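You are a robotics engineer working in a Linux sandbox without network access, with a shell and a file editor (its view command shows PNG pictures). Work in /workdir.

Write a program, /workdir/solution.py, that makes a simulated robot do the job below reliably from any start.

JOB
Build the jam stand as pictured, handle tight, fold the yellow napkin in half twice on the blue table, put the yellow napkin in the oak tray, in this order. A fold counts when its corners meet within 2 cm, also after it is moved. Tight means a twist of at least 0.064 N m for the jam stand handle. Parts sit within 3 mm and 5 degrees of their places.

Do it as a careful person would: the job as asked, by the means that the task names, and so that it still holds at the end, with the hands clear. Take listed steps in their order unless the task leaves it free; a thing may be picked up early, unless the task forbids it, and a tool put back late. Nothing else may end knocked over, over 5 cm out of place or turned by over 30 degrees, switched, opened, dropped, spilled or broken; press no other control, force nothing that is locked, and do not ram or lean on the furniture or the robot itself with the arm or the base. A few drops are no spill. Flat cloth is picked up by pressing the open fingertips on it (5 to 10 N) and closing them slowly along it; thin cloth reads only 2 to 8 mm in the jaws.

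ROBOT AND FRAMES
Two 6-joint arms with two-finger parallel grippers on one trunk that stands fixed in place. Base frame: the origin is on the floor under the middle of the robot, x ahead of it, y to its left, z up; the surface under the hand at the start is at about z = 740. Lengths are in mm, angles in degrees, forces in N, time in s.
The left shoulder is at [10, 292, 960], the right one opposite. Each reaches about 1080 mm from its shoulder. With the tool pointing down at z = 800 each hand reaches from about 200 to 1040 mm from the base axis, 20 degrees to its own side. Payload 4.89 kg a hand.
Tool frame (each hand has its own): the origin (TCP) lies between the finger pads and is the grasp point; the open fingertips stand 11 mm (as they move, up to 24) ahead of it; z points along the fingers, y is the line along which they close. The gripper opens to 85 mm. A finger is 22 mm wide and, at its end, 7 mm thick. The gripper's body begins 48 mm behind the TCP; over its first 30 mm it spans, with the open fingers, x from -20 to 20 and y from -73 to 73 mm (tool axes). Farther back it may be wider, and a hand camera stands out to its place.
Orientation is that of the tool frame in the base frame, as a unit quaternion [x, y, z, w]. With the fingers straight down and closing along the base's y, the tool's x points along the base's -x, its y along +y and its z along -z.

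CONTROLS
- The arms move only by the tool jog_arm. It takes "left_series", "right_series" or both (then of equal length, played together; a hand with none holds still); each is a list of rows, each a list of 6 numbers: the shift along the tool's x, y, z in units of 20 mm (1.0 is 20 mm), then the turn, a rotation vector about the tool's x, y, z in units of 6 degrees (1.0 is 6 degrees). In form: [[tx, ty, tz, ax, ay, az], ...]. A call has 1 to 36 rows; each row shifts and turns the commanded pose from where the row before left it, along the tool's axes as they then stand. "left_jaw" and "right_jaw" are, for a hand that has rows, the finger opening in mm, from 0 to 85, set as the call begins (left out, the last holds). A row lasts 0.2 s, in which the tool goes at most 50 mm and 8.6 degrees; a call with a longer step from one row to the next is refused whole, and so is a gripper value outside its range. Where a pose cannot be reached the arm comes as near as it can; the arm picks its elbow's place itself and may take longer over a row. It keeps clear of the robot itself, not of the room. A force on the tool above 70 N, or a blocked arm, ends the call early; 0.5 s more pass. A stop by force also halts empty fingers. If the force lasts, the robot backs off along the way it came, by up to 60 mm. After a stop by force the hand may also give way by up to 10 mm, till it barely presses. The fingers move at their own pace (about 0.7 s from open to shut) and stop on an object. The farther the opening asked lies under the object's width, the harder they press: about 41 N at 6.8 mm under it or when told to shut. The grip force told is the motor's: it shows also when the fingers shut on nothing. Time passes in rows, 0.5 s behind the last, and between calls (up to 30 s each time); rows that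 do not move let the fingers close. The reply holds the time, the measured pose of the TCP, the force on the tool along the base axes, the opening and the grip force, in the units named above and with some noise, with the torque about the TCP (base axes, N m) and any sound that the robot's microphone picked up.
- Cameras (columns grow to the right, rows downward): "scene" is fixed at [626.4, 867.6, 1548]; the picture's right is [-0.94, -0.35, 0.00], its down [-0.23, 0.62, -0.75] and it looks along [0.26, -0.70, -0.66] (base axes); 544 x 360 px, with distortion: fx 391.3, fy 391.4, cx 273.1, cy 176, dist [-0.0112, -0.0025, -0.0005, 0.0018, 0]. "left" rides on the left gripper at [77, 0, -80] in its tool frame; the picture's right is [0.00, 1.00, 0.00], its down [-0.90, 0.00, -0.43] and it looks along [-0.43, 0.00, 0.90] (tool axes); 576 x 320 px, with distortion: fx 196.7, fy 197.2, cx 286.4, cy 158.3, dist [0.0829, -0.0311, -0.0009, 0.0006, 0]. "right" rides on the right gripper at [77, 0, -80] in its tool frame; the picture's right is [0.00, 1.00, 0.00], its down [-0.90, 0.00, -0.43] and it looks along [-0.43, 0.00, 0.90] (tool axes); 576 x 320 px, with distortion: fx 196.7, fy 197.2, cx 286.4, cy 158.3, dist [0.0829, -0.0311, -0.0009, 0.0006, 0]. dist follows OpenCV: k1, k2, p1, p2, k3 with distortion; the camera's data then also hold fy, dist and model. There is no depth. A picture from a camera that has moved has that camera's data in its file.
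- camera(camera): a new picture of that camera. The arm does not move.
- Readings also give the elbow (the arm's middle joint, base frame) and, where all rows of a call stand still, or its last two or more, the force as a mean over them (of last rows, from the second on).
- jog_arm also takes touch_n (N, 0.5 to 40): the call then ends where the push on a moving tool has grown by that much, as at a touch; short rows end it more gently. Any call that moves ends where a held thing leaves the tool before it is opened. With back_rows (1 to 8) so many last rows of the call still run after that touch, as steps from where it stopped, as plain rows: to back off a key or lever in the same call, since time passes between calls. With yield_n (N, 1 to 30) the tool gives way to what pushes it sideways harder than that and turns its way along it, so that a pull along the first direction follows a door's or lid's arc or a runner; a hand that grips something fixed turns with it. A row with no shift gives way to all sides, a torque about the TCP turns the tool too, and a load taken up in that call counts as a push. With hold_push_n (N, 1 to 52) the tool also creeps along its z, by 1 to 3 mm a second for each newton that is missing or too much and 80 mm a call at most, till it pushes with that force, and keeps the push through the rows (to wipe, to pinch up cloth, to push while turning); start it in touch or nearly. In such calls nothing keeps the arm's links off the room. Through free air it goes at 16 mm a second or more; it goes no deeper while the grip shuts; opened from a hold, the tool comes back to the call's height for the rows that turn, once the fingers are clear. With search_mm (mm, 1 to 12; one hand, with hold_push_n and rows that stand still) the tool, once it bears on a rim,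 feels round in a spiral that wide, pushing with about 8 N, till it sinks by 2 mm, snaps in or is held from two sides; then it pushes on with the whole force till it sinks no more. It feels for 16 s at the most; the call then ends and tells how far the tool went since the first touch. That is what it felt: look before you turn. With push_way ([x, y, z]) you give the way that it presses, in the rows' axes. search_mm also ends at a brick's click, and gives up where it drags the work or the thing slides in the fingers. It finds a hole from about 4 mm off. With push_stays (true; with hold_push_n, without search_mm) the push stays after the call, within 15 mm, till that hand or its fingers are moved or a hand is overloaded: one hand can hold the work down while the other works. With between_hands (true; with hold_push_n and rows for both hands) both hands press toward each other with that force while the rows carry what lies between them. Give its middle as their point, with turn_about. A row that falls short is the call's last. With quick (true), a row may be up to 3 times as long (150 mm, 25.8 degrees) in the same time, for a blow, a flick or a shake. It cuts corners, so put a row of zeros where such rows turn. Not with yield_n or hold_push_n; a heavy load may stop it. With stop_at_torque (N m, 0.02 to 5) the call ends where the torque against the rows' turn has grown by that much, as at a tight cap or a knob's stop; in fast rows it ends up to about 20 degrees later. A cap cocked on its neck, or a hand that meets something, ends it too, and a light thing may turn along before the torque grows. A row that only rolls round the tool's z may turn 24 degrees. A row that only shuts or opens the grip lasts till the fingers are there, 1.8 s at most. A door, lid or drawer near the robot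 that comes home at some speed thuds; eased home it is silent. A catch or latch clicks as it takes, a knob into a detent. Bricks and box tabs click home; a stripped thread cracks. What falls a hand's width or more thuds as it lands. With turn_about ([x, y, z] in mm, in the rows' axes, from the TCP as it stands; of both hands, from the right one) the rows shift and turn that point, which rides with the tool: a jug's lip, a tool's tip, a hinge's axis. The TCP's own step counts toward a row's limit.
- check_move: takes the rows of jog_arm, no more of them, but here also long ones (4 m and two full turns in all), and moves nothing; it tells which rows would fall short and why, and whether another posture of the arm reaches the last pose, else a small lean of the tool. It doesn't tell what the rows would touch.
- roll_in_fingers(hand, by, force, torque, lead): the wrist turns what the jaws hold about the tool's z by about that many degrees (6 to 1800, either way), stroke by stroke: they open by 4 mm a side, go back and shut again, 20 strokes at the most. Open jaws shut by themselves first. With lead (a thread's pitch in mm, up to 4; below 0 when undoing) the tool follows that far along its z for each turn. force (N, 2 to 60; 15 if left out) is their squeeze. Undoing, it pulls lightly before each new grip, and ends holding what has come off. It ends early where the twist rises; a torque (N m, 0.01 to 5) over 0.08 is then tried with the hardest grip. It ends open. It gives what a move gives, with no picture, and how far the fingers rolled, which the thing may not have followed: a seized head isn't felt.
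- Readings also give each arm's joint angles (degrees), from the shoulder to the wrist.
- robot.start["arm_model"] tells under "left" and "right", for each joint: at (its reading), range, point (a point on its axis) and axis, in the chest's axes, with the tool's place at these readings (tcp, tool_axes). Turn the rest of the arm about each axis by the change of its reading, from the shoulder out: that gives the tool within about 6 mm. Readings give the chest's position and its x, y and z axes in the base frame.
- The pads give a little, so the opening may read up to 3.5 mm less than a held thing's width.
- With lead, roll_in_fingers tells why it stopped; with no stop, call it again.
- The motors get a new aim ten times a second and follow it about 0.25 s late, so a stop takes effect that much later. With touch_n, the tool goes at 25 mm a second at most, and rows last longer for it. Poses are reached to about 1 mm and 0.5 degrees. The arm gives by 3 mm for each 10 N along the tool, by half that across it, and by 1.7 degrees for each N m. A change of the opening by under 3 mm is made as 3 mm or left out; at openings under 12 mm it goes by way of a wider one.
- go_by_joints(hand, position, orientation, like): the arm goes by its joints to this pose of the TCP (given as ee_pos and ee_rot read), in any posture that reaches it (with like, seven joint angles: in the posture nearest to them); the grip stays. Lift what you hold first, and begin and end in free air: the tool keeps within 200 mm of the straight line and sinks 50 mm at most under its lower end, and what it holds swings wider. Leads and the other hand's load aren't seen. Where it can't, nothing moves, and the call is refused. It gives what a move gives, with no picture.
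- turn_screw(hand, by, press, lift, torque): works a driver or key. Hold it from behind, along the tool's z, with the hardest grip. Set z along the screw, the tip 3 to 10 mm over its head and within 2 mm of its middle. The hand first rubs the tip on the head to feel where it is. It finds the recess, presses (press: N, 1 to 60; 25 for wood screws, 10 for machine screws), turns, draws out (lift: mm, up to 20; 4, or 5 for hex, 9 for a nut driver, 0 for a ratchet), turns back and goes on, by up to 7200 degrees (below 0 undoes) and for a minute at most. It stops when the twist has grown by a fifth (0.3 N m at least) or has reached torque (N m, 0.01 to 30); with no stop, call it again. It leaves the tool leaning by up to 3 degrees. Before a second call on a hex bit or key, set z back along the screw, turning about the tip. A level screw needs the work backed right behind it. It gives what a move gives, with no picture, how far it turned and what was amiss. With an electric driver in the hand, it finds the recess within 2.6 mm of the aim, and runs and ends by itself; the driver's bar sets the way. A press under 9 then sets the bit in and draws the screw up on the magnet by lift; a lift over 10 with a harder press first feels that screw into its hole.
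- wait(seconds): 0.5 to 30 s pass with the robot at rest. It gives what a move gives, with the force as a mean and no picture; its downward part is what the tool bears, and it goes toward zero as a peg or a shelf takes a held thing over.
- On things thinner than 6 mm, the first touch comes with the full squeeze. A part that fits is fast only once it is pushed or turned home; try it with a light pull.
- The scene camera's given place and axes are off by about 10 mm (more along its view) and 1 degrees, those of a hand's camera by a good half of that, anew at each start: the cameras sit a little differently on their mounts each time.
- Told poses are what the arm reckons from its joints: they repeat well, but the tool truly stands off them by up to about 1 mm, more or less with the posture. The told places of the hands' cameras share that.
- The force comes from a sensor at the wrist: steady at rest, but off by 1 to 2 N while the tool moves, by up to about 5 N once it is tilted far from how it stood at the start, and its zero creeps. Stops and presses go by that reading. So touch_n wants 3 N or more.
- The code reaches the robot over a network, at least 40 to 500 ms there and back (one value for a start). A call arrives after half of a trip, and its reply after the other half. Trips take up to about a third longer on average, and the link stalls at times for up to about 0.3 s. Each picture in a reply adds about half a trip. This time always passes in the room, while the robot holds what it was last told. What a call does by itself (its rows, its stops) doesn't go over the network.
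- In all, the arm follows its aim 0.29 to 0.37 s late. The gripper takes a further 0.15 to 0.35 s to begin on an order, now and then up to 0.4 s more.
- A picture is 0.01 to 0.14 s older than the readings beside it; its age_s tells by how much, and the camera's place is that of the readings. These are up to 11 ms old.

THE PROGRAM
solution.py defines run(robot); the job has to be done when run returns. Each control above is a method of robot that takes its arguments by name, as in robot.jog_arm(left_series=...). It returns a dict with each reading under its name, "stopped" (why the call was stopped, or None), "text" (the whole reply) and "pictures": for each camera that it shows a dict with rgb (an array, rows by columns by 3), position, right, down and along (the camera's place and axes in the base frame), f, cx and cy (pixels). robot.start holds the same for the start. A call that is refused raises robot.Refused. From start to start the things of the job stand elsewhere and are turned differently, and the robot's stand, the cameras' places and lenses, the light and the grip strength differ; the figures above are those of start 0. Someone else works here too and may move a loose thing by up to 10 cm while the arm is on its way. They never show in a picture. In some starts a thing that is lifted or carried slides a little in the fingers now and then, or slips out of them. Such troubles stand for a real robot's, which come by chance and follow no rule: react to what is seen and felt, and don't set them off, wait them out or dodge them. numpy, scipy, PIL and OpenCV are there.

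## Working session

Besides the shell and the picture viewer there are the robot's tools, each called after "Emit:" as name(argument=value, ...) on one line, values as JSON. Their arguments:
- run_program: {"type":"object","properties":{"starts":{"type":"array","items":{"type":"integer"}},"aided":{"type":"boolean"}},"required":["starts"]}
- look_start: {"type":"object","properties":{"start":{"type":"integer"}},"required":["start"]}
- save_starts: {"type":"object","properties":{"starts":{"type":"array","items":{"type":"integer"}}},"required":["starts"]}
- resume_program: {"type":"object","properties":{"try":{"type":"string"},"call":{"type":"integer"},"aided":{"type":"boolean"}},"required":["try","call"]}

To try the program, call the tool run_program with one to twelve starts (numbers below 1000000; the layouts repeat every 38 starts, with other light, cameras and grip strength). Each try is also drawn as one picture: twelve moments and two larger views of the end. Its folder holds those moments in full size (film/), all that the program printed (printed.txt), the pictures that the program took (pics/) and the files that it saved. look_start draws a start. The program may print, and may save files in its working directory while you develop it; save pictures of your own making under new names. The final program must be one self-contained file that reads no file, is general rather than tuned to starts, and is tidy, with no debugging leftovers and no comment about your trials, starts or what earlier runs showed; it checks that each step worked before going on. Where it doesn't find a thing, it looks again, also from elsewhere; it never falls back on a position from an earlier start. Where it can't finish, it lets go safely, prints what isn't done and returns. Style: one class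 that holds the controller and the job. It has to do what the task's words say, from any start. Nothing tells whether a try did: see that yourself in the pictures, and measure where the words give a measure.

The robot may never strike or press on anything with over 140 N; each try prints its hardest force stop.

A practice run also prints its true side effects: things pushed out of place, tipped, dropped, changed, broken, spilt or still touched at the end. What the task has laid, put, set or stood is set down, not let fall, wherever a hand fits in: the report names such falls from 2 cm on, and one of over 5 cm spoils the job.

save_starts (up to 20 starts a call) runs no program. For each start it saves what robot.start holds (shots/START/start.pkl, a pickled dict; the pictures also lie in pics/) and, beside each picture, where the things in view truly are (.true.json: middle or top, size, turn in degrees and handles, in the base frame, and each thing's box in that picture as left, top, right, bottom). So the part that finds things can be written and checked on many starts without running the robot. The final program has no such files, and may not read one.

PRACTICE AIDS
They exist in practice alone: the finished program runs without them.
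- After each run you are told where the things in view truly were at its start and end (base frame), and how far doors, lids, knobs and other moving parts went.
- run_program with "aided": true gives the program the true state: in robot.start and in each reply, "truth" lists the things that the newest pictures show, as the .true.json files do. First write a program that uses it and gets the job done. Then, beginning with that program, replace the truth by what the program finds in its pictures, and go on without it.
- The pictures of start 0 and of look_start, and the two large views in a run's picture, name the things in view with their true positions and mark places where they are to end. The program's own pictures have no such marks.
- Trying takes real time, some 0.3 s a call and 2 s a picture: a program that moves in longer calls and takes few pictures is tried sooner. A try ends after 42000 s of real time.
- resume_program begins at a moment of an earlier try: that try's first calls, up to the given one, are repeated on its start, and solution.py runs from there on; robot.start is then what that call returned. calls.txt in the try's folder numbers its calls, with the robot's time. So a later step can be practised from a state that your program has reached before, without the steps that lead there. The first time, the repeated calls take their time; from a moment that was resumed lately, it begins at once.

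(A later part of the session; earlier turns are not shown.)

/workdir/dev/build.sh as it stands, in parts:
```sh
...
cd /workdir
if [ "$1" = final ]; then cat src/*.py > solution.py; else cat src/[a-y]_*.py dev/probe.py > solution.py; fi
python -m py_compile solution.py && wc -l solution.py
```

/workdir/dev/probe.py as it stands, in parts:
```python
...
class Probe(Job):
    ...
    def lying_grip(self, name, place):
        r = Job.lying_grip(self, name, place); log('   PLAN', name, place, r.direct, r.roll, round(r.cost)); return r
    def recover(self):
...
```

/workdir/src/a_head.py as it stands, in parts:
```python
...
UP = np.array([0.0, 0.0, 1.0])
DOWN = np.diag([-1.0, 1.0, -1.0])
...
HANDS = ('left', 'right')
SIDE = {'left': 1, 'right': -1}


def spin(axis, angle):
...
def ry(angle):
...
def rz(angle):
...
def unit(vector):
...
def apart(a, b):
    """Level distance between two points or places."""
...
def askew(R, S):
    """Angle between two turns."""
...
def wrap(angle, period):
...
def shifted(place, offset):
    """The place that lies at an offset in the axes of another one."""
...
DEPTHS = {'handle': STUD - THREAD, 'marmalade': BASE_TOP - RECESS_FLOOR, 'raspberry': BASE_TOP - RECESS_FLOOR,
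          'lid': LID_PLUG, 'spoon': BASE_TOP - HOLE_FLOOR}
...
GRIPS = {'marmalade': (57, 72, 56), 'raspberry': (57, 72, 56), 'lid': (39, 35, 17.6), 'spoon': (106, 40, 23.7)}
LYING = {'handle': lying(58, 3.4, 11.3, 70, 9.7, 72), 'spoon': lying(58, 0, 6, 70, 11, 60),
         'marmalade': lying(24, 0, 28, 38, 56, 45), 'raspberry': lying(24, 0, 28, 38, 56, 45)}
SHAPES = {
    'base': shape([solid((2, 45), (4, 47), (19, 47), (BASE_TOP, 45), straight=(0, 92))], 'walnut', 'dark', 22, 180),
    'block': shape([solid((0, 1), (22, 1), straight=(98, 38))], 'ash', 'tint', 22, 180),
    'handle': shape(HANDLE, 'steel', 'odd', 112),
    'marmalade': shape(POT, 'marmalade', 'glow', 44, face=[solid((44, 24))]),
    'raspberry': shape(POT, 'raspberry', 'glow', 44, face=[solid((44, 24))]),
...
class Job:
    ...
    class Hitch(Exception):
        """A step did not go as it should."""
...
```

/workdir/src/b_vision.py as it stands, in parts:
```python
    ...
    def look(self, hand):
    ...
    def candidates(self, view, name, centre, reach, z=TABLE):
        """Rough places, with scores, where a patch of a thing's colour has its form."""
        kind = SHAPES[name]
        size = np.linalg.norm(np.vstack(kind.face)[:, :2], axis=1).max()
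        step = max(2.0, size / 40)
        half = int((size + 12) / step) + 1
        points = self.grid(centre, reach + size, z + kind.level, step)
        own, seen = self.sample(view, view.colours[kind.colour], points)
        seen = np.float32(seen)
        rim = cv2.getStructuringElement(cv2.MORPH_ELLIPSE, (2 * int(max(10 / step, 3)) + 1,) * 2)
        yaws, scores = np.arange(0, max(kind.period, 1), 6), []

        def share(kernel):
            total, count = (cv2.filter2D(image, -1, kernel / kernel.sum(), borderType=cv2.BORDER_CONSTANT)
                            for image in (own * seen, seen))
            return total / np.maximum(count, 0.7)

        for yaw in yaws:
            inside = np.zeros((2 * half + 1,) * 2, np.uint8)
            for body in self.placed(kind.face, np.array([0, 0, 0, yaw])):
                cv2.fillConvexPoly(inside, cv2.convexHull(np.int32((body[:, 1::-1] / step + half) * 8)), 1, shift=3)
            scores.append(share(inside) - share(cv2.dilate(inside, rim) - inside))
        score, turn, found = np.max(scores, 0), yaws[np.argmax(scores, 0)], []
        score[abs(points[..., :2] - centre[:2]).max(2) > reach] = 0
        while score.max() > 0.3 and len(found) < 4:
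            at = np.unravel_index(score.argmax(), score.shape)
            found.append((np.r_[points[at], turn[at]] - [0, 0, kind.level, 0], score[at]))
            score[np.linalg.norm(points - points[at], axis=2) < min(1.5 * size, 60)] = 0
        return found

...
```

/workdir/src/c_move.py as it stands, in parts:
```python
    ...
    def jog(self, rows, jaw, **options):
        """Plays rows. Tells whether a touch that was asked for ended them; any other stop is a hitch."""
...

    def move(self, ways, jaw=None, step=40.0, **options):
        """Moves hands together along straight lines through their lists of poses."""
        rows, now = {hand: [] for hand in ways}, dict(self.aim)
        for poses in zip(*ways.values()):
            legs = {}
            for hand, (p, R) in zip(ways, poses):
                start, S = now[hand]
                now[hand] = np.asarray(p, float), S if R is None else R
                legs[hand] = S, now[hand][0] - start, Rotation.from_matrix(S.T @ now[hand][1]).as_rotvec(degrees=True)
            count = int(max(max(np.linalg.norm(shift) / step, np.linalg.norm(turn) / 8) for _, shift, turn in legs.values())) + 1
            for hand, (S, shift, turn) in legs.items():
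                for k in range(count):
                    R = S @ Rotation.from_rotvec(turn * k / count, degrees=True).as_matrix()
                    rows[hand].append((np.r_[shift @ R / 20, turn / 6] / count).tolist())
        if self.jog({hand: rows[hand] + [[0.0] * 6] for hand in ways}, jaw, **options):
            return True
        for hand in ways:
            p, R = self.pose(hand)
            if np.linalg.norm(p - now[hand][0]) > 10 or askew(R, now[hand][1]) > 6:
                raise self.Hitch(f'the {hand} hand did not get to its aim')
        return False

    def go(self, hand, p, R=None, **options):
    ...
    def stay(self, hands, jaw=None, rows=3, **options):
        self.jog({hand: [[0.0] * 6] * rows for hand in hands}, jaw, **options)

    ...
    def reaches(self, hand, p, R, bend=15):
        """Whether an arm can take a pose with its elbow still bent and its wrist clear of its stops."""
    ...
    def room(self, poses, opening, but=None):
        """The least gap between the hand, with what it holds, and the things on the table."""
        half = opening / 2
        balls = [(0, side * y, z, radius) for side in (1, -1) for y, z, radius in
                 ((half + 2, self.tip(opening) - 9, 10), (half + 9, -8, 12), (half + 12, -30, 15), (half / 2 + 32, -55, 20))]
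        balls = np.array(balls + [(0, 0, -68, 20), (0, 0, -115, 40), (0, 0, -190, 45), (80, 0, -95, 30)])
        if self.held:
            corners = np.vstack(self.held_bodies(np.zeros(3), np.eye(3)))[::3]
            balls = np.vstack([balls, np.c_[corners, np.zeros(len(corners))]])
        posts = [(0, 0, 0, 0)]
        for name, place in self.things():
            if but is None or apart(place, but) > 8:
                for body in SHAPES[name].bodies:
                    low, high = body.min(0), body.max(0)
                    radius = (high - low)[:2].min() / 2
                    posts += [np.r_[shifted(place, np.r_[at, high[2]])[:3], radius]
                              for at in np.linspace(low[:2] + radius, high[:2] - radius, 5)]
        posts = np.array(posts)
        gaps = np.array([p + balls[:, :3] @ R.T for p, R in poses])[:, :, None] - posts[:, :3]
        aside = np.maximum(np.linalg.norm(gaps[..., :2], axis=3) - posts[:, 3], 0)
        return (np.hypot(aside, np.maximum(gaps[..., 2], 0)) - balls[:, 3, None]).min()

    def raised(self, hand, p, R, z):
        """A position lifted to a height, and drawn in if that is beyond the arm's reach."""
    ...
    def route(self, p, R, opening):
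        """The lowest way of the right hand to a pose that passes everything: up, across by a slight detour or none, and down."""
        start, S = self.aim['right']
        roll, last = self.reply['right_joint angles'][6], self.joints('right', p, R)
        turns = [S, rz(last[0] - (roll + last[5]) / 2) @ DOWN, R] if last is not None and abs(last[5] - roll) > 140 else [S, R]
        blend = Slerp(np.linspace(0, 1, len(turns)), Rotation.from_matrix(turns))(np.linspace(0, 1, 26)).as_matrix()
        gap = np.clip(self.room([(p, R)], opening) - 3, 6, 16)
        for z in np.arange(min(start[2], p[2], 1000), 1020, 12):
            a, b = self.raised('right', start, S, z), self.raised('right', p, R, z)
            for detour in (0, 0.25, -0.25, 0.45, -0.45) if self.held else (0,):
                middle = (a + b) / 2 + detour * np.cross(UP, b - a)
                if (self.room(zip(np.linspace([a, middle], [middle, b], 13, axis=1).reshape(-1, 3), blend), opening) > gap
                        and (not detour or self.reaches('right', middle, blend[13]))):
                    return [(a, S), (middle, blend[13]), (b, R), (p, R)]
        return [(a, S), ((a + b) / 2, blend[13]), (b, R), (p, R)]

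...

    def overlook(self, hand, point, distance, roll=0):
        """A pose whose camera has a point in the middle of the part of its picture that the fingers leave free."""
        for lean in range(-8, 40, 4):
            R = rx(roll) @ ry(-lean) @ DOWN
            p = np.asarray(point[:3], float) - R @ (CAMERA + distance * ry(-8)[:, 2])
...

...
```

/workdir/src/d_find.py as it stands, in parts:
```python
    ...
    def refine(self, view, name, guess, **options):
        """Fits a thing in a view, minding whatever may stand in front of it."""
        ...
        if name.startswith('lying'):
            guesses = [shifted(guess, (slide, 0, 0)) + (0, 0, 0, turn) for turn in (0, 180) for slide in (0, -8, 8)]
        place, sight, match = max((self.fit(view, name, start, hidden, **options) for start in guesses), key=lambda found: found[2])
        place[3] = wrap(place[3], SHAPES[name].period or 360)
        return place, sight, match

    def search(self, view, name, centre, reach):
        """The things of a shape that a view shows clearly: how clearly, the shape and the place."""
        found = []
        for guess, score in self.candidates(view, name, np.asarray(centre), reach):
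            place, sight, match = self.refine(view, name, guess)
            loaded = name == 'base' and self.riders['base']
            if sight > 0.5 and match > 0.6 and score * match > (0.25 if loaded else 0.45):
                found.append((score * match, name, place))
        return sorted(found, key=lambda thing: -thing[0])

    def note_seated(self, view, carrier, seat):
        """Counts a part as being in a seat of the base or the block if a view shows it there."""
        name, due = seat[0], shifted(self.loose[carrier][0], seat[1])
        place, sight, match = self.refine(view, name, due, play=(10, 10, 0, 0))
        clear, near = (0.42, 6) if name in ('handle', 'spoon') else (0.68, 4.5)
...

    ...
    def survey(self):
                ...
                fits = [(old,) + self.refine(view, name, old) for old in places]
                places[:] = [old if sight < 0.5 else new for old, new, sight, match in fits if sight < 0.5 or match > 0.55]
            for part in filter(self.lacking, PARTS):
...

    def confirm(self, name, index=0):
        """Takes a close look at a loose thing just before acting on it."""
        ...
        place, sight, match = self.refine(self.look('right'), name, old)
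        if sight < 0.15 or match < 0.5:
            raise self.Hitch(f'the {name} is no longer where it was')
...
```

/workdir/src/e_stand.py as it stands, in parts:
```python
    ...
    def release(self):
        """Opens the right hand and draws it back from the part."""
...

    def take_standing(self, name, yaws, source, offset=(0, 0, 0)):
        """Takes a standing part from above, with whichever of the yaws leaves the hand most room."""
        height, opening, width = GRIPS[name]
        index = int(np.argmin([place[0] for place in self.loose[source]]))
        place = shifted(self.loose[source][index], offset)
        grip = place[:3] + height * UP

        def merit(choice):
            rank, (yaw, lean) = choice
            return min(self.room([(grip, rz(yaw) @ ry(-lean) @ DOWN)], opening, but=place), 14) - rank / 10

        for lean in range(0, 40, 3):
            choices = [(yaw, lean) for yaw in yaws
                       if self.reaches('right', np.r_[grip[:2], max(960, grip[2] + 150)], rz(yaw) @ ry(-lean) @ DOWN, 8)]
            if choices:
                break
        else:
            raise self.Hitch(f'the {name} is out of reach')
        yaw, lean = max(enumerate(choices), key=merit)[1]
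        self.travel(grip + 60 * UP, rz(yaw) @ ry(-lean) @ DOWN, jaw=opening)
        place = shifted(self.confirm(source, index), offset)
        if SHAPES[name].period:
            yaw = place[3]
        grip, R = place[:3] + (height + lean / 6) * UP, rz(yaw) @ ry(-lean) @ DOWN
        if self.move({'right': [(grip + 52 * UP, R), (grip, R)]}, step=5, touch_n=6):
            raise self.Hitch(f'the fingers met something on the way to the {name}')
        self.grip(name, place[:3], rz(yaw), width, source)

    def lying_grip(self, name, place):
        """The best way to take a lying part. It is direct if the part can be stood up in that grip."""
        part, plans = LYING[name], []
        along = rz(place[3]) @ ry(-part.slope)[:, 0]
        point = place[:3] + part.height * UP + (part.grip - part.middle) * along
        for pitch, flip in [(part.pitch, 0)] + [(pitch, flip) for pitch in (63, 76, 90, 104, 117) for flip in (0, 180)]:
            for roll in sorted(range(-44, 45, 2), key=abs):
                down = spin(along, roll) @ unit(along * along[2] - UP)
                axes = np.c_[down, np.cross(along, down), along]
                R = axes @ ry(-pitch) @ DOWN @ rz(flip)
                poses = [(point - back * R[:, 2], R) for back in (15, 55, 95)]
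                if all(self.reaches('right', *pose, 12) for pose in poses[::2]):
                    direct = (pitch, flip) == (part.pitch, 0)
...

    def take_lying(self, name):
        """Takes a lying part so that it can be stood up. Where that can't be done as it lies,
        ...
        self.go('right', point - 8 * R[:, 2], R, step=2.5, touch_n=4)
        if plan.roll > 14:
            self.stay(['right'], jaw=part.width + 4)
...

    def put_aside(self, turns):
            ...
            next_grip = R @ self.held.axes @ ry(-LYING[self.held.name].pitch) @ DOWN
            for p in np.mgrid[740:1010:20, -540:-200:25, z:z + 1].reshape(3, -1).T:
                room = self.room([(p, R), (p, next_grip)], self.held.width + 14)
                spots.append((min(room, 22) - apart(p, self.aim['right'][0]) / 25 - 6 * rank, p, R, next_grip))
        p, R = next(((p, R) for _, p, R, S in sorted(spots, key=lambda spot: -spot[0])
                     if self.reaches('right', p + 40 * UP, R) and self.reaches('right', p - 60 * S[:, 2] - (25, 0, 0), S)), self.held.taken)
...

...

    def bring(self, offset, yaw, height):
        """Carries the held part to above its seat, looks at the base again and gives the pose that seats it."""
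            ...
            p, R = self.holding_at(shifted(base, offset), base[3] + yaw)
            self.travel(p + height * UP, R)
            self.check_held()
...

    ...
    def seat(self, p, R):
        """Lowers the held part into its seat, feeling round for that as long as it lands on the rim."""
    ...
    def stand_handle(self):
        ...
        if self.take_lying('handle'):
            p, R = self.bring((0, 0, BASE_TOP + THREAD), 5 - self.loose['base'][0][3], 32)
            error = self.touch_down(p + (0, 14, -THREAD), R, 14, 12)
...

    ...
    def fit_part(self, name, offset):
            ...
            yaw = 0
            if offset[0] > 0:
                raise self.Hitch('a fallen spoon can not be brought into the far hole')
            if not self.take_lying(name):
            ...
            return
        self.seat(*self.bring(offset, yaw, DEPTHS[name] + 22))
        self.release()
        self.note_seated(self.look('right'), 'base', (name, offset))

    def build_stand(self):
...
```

```bash
cd /workdir; cp -r src /tmp/src_before; python - <<'E'
def sub(p,a,b):
    s=open(p).read(); assert s.count(a)==1,(p,a,s.count(a)); open(p,'w').write(s.replace(a,b))
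def between(p,a,z,b):
    s=open(p).read(); i=s.index(a); k=s.index(z,i); open(p,'w').write(s[:i]+b+s[k:])
m='src/c_move.py'
sub(m,'''    def move(self, ways, jaw=None, step=40.0, **options):
        """Moves hands together along straight lines through their lists of poses."""''','''    def move(self, ways, jaw=None, step=40.0, pause=0, **options):
        """Moves hands together along straight lines through their lists of poses, with a pause of so many rows at each."""''')
sub(m,'''                    rows[hand].append((np.r_[shift @ R / 20, turn / 6] / count).tolist())
        if self.jog({hand: rows[hand] + [[0.0] * 6] for hand in ways}, jaw, **options):''','''                    rows[hand].append((np.r_[shift @ R / 20, turn / 6] / count).tolist())
                rows[hand] += [STILL] * pause
        if self.jog({hand: rows[hand] + [STILL] * (not pause) for hand in ways}, jaw, **options):''')
sub(m,"{hand: [[0.0] * 6] * rows for hand in hands}","{hand: [STILL] * rows for hand in hands}")
sub('src/a_head.py',"SIDE = {'left': 1, 'right': -1}\n","SIDE = {'left': 1, 'right': -1}\nSTILL = [0.0] * 6\n")
sub(m,'"""The least gap between the hand, with what it holds, and the things on the table."""','"""For each pose, the least gap between the hand, with what it holds, and the things on the table."""')
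sub(m,"balls[:, 3, None]).min()","balls[:, 3, None]).min((1, 2))")
between(m,"        gap = np.clip(self.room([(p, R)]","    def overlook",'''        last_gap = np.clip(self.room([(p, R)], opening)[0] - 3, 5, 20)
        for z in np.arange(min(start[2], p[2], 1000), 1020, 12):
            a, b = self.raised('right', start, S, z), self.raised('right', p, R, z)
            for detour in (0, 0.25, -0.25, 0.45, -0.45) if self.held else (0,):
                middle = (a + b) / 2 + detour * np.cross(UP, b - a)
                way = np.linspace([a, middle], [middle, b], 13, axis=1).reshape(-1, 3)
                gaps = np.minimum(last_gap + np.linalg.norm(way - p, axis=1) / 4, 20)
                if ((self.room(zip(way, blend), opening) > gaps).all()
                        and (not detour or (middle[:2] > (660, -540)).all() and self.reaches('right', middle, blend[13]))):
                    return [(a, S), (middle, blend[13]), (b, R), (p, R)]
        return [(a, S), ((a + b) / 2, blend[13]), (b, R), (p, R)]

    def travel(self, p, R, jaw=None):
        way = self.route(p, R, max(self.width('right'), jaw or 0))
        self.move({'right': way}, jaw, *((30, 2) if self.held else (40, 1)))

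''')
d='src/d_find.py'
sub(d,'''            guesses = [shifted(guess, (slide, 0, 0)) + (0, 0, 0, turn) for turn in (0, 180) for slide in (0, -8, 8)]
''','''            guesses = [shifted(guess, (slide, 0, 0)) + (0, 0, 0, turn) for turn in (0, 180) for slide in (0, -8, 8)]
        elif name == 'spoon':
            guesses = [guess + (0, 0, 0, turn) for turn in (0, 25, -25, 55, -55, 90)]
''')
sub(d,'''        found = []
        for guess, score in self.candidates(view, name, np.asarray(centre), reach):
            place, sight, match = self.refine(view, name, guess)
            loaded = name == 'base' and self.riders['base']
            if sight > 0.5 and match > 0.6 and score * match > (0.25 if loaded else 0.45):
''','''        found, least = [], 0.55 if name == 'base' and self.riders['base'] else 1
        for guess, score in self.candidates(view, name, np.asarray(centre), reach):
            place, sight, match = self.refine(view, name, guess)
            if sight > 0.5 * least and match > 0.6 and score * match > 0.45 * least:
''')
sub(d,"places[:] = [old if sight < 0.5 else new for old, new, sight, match in fits if sight < 0.5 or match > 0.55]","places[:] = [old if sight < 0.5 else new for old, new, sight, match in fits if sight < 0.3 or match > 0.55]")
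sub(d,"if sight < 0.15 or match < 0.5:","if sight < 0.08 or match < 0.5:")
sub(d,"self.refine(view, name, due, play=(10, 10, 0, 0))","self.refine(view, name, due, play=(10, 10, 0, 10))")
sub('src/b_vision.py',"while score.max() > 0.3 and","while score.max() > 0.27 and")
e='src/e_stand.py'
between(e,"    def take_standing","    def take_lying",'''    def take_standing(self, name, yaws, source, offset=(0, 0, 0)):
        """Takes a standing part from above, with whichever of the yaws leaves the hand most room."""
        height, opening, width = GRIPS[name]
        index = int(np.argmin([place[0] for place in self.loose[source]]))
        place = shifted(self.loose[source][index], offset)
        grip = place[:3] + height * UP
        for lean in range(0, 40, 3):
            choices = [yaw for yaw in yaws
                       if self.reaches('right', np.r_[grip[:2], max(960, grip[2] + 150)], rz(yaw) @ ry(-lean) @ DOWN, 8)]
            if choices:
                break
        else:
            raise self.Hitch(f'the {name} is out of reach')
        room = self.room([(grip, rz(yaw) @ ry(-lean) @ DOWN) for yaw in choices], opening, but=place)
        yaw = choices[np.argmax(np.minimum(room, 14) - np.arange(len(choices)) / 10)]
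        self.travel(grip + 60 * UP, rz(yaw) @ ry(-lean) @ DOWN, jaw=opening)
        place = shifted(self.confirm(source, index), offset)
        if SHAPES[name].period:
            yaw = place[3]
        self.come_down(place[:3] + (height + lean / 6) * UP, rz(yaw) @ ry(-lean) @ DOWN, opening)
        self.grip(name, place[:3], rz(yaw), width, source)
        self.go('right', self.aim['right'][0] + 22 * UP, step=8)

    def come_down(self, p, R, opening):
        """Lowers the open right hand round a standing part."""
        if self.move({'right': [(p + 52 * UP, R), (p, R)]}, opening, step=5, touch_n=6):
            raise self.Hitch('the fingers met something on their way down')

    def lying_grip(self, name, place):
        """The best way to take a lying part. It is direct if the part can be stood up in that grip."""
        part, plans = LYING[name], []
        along = rz(place[3]) @ ry(-part.slope)[:, 0]
        point = place[:3] + part.height * UP + (part.grip - part.middle) * along
        for roll in range(-44, 45, 2):
            down = spin(along, roll) @ unit(along * along[2] - UP)
            axes = np.c_[down, np.cross(along, down), along]
            for pitch, flip in [(part.pitch, 0)] + [(pitch, flip) for pitch in (63, 76, 90, 104, 117) for flip in (0, 180)]:
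                R, direct = axes @ ry(-pitch) @ DOWN @ rz(flip), (pitch, flip) == (part.pitch, 0)
                cost = abs(roll) + (40 * (abs(roll) > 26) if direct else 22 + abs(pitch - 90) / 3 + askew(R, self.aim['right'][1]) / 20)
                plans.append(SimpleNamespace(point=point, R=R, axes=axes, roll=roll, direct=direct, cost=cost))
        room = np.min([self.room([(point - back * plan.R[:, 2], plan.R) for plan in plans], part.width + 11, but=place)
                       for back in (15, 55, 95)], 0)
        for k in np.argsort([plan.cost for plan in plans] + 8 * np.maximum(4 - room, 0)):
            if all(self.reaches('right', point - back * plans[k].R[:, 2], plans[k].R, 12) for back in (15, 95)):
                return plans[k]
        raise self.Hitch(f'the {name} is out of reach')

''')
sub(e,"if plan.roll > 14:","if abs(plan.roll) > 14:")
between(e,"            for p in np.mgrid[740:1010:20","        p, R = next(((p, R) for _",'''            points = np.mgrid[740:1010:20, -540:-200:25, z:z + 1].reshape(3, -1).T
            rooms = np.min([self.room([(p, S) for p in points], self.held.width + 14) for S in (R, next_grip)], 0)
            spots += [(min(room, 22) - apart(p, self.aim['right'][0]) / 25 - 6 * rank, p, R, next_grip) for p, room in zip(points, rooms)]
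''')
sub(e,'''    def bring(self, offset, yaw, height):''','''    def bring(self, offset, yaw, hover):''')
sub(e,"self.travel(p + height * UP, R)","self.travel(p + hover, R)")
sub(e,"5 - self.loose['base'][0][3], 32)","5 - self.loose['base'][0][3], (-12, 0, 32))")
sub(e,'''        self.seat(*self.bring(offset, yaw, DEPTHS[name] + 22))
        self.release()
        self.note_seated(self.look('right'), 'base', (name, offset))
''','''        self.seat(*self.bring(offset, yaw, (DEPTHS[name] + 22) * UP))
        self.release()
        if name == 'spoon':
            self.straighten_spoon(offset)
        self.note_seated(self.look('right'), 'base', (name, offset))

    def straighten_spoon(self, offset):
        """Looks at the edge of a seated spoon's bowl, and turns the spoon in its hole until it is in line with the base."""
        due, (height, opening, width) = shifted(self.loose['base'][0], offset), GRIPS['spoon']
        grip = due[:3] + height * UP
        for _ in range(4):
            self.travel(grip + 75 * UP, rz(due[3] - 90) @ DOWN, jaw=60)
            place, sight, match = self.refine(self.look('right'), 'spoon', due, play=(10, 10, 0, 60))
            if sight < 0.3 or match < 0.5:
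                raise self.Hitch('the spoon is not seen in its hole')
            off = np.clip(wrap(place[3] - due[3], 180), -28, 28)
            if abs(off) < 3.5:
                return
            self.go('right', grip + 60 * UP, rz(due[3] + off) @ DOWN)
            self.come_down(grip, rz(due[3] + off) @ DOWN, opening)
            self.stay(['right'], jaw=width - 8)
            self.go('right', grip, rz(due[3]) @ DOWN)
            self.stay(['right'], jaw=opening)
            self.go('right', grip + 60 * UP, step=20)
''')
sub(e,'''            yaw = 0
            if offset[0] > 0:''','''            yaw = -self.loose['base'][0][3]
            if offset[0] > 0:''')
sub('dev/probe.py',"r.direct, r.roll, round(r.cost))","r.direct, r.roll, round(r.cost))")
E
cat dev/dry2.py; dev/build.sh
```

```text
"""kinematic dry run with vision replaced by a simple world"""
import sys, os, pickle, json, glob, traceback, numpy as np
sys.path.insert(0,'/workdir/dev')
exec(open('/workdir/dev/h.py').read())
from kin import Arm
Rot=Rotation
def truth(n):
    T={}
    for f in sorted(glob.glob(f'/workdir/shots/{n}/pics/*.true.json')):
        d=json.load(open(f)); d=d if isinstance(d,list) else d['things']
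        for t in d: T[t['name'],str(t.get('centre',t.get('top')))]=t
    return list(T.values())
class Fake:
    class Refused(Exception): pass
    def __init__(s,n):
        s.start=pickle.load(open(f'/workdir/shots/{n}/start.pkl','rb')); s.k=0; s.t=0; s.n=n
        s.arm={h:Arm(s.start,h) for h in HANDS}; s.q={h:s.arm[h].q0.copy() for h in s.arm}; s.w={h:85 for h in HANDS}
        s.p={h:(np.array(s.start[h+'_ee_pos'],float),Rot.from_quat(s.start[h+'_ee_rot']).as_matrix()) for h in s.arm}
    def reply(s,stop=None):
        d={k:v for k,v in s.start.items() if k!='pictures'}; d.update(stopped=stop,text='',time_s=round(s.t,1))
        for h in s.arm: d[h+'_ee_pos']=s.p[h][0].tolist(); d[h+'_ee_rot']=Rot.from_matrix(s.p[h][1]).as_quat().tolist(); d[h+'_width']=s.w[h]; d[h+'_joint angles']=list(np.insert(s.q[h],2,0))
        return d
    def roll_in_fingers(s,**a): s.t+=95; s.w['right']=36; return s.reply('the twist at the wrist rose to the torque asked for')
    def jog_arm(s,**a):
        json.dumps(a); s.k+=1; n=max(len(a.get(h+'_series',[])) for h in s.arm); s.t+=.2*n+.8; bad={}; near=1e9
        f,names=sys._getframe(),[]
        while f: names.append(f.f_code.co_name); (f.f_code.co_name=='grip' and s.__dict__.update(gw=f.f_locals['width'])); f=f.f_back
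        for h in HANDS:
            if h+'_jaw' in a:
                s.w[h]=a[h+'_jaw']
                if 'grip' in names: s.w[h]=s.gw
                elif a[h+'_jaw']==0: s.w[h]=2.6
                elif a[h+'_jaw']==25 and 'tighten_handle' in names: s.w[h]=28
        s.zmax=0
        if 'grip' in names: s.zg=s.p['right'][0][2]
        for i in range(n):
            W={}; s.zmax=max(s.zmax,s.p['right'][0][2])
            for h in s.arm:
                if h+'_series' in a:
                    r=np.array(a[h+'_series'][i]); assert np.linalg.norm(r[:3])<2.5 and np.linalg.norm(r[3:])<8.6/6
                    p,R=s.p[h]; s.p[h]=p+R@r[:3]*20,R@Rot.from_rotvec(r[3:]*6,degrees=True).as_matrix()
                    q,ok=s.arm[h].ik(*s.p[h],s.q[h]); lim=(q<s.arm[h].lim[:,0])|(q>s.arm[h].lim[:,1]); jump=np.abs(q-s.q[h]).max(); s.q[h]=q
                    if not ok or lim.any() or q[2]<6 or jump>28: bad.setdefault(h,(i,n,ok,lim.any(),s.p[h][0].round(),q.round(),round(jump)))
                x,R,P,A=s.arm[h].fk(s.q[h]); W[h]=np.vstack([np.linspace(P[j],P[j+1],6) for j in range(2,5)]+[np.linspace(P[5],x-90*R[:,2],5)])
                low=W[h][W[h][:,0]>560][:,2].min(initial=1e9)
                if low<800: bad.setdefault(h+'low',(i,round(low)))
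            near=min(near,np.linalg.norm(W['left'][:,None]-W['right'][None],axis=2).min())
        if 'grip' in names: s.zs=[]
        if 'bring' in names and os.environ.get('Z'): print('   carry',round(s.zmax-s.zg))
        if bad or near<150: print(s.n,'call',s.k,'<'.join(x for x in names[1:-3] if x not in('send','jog','move','go','persist')),bad,'near',round(near))
        return s.reply()
class Dry(Job):
    def world(s,T,shift=(0,0)):
        s.W={n:true(T,n) for n in list(s.loose)+['tray']}
        if not s.W['block']: s.W['block']=[np.mean(true(T,'spoon'),0)]
        for n in s.W:
            for p in s.W[n]: p[2]=740; p[3]=wrap(p[3],SHAPES[n].period or 360)
        for p in s.W['lying handle']:
            if np.sin(np.radians(p[3]))>0: p[3]=wrap(p[3]+180,360)
        s.W['base'][0][:2]+=shift; s.stage=0; s.folds=0
    def look(s,h): s.robot.t+=.3; return None
    def solve_mounting(s,*a): return np.zeros(6)
    def find_table_edge(s,v): return 602
    def cloth(s,views,centre,z=742):
        if s.crest is not None: return SimpleNamespace(centre=np.r_[centre[:2],742.],yaw=0,size=np.array([180,180.]),whole=True,points=None)
        return SimpleNamespace(centre=np.array([835,25,742.]),yaw=7,size=np.array([357,347.]),whole=True,points=None)
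    def sides_at_edge(s,n):
        s.stage+=1; return (-150,200) if s.stage==1 else (25,200)
    def refine(s,view,name,guess,**o): return np.array(guess),1,1
    def note_seated(s,view,c,seat):
        if sys._getframe(1).f_code.co_name=='fit_part': s.riders[c].append(seat)
    def search(s,view,name,centre,reach): return [(1,name,p.copy()) for p in s.W[name]]
    def grip(s,name,foot,axes,width,source):
        Job.grip(s,name,foot,axes,width,source)
        if source!='block': s.W[source]=[p for p in s.W[source] if apart(p,s.pose('right')[0])>35]
    def release(s):
        if sys._getframe(1).f_code.co_name=='put_aside':
            n=s.held.name; p,R=s.pose('right'); c=p+R@(s.held.foot+LYING[n].middle*s.held.axes[:,2]); a=R@s.held.axes[:,2]
            form=n if a[2]>.7 else 'lying '+n
            s.W[form]=[np.r_[c[:2],740,np.degrees(np.arctan2(a[1],a[0]))]]; print('   put',form,s.W[form][0].round(),end=''); 
        Job.release(s)
    def touch_down(s,p,R,above,below): Job.touch_down(s,p,R,above,0); return 0
    def go(s,h,p,R=None,**o):
        if o.get('touch_n')==4 and h=='right': p=p-4*R[:,2]
        return Job.go(s,h,p,R,**o)
    def recover(s): traceback.print_exc(); raise SystemExit
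if __name__=='__main__':
    import time
    for n in map(int,sys.argv[1:]):
        f=Fake(n); j=Dry(f); j.world(truth(n),eval(os.environ.get('SH','(0,0)')))
        exec(os.environ.get('EX',''))
        if not all(j.W[k] for k in ('base','block','lying handle','lid','tray')): print(n,'incomplete truth'); continue
        t0=time.time()
        try: j.do()
        except SystemExit: pass
        print(n,'time',round(f.t),'calls',f.k,'cpu',round(time.time()-t0))
1296 solution.py
```

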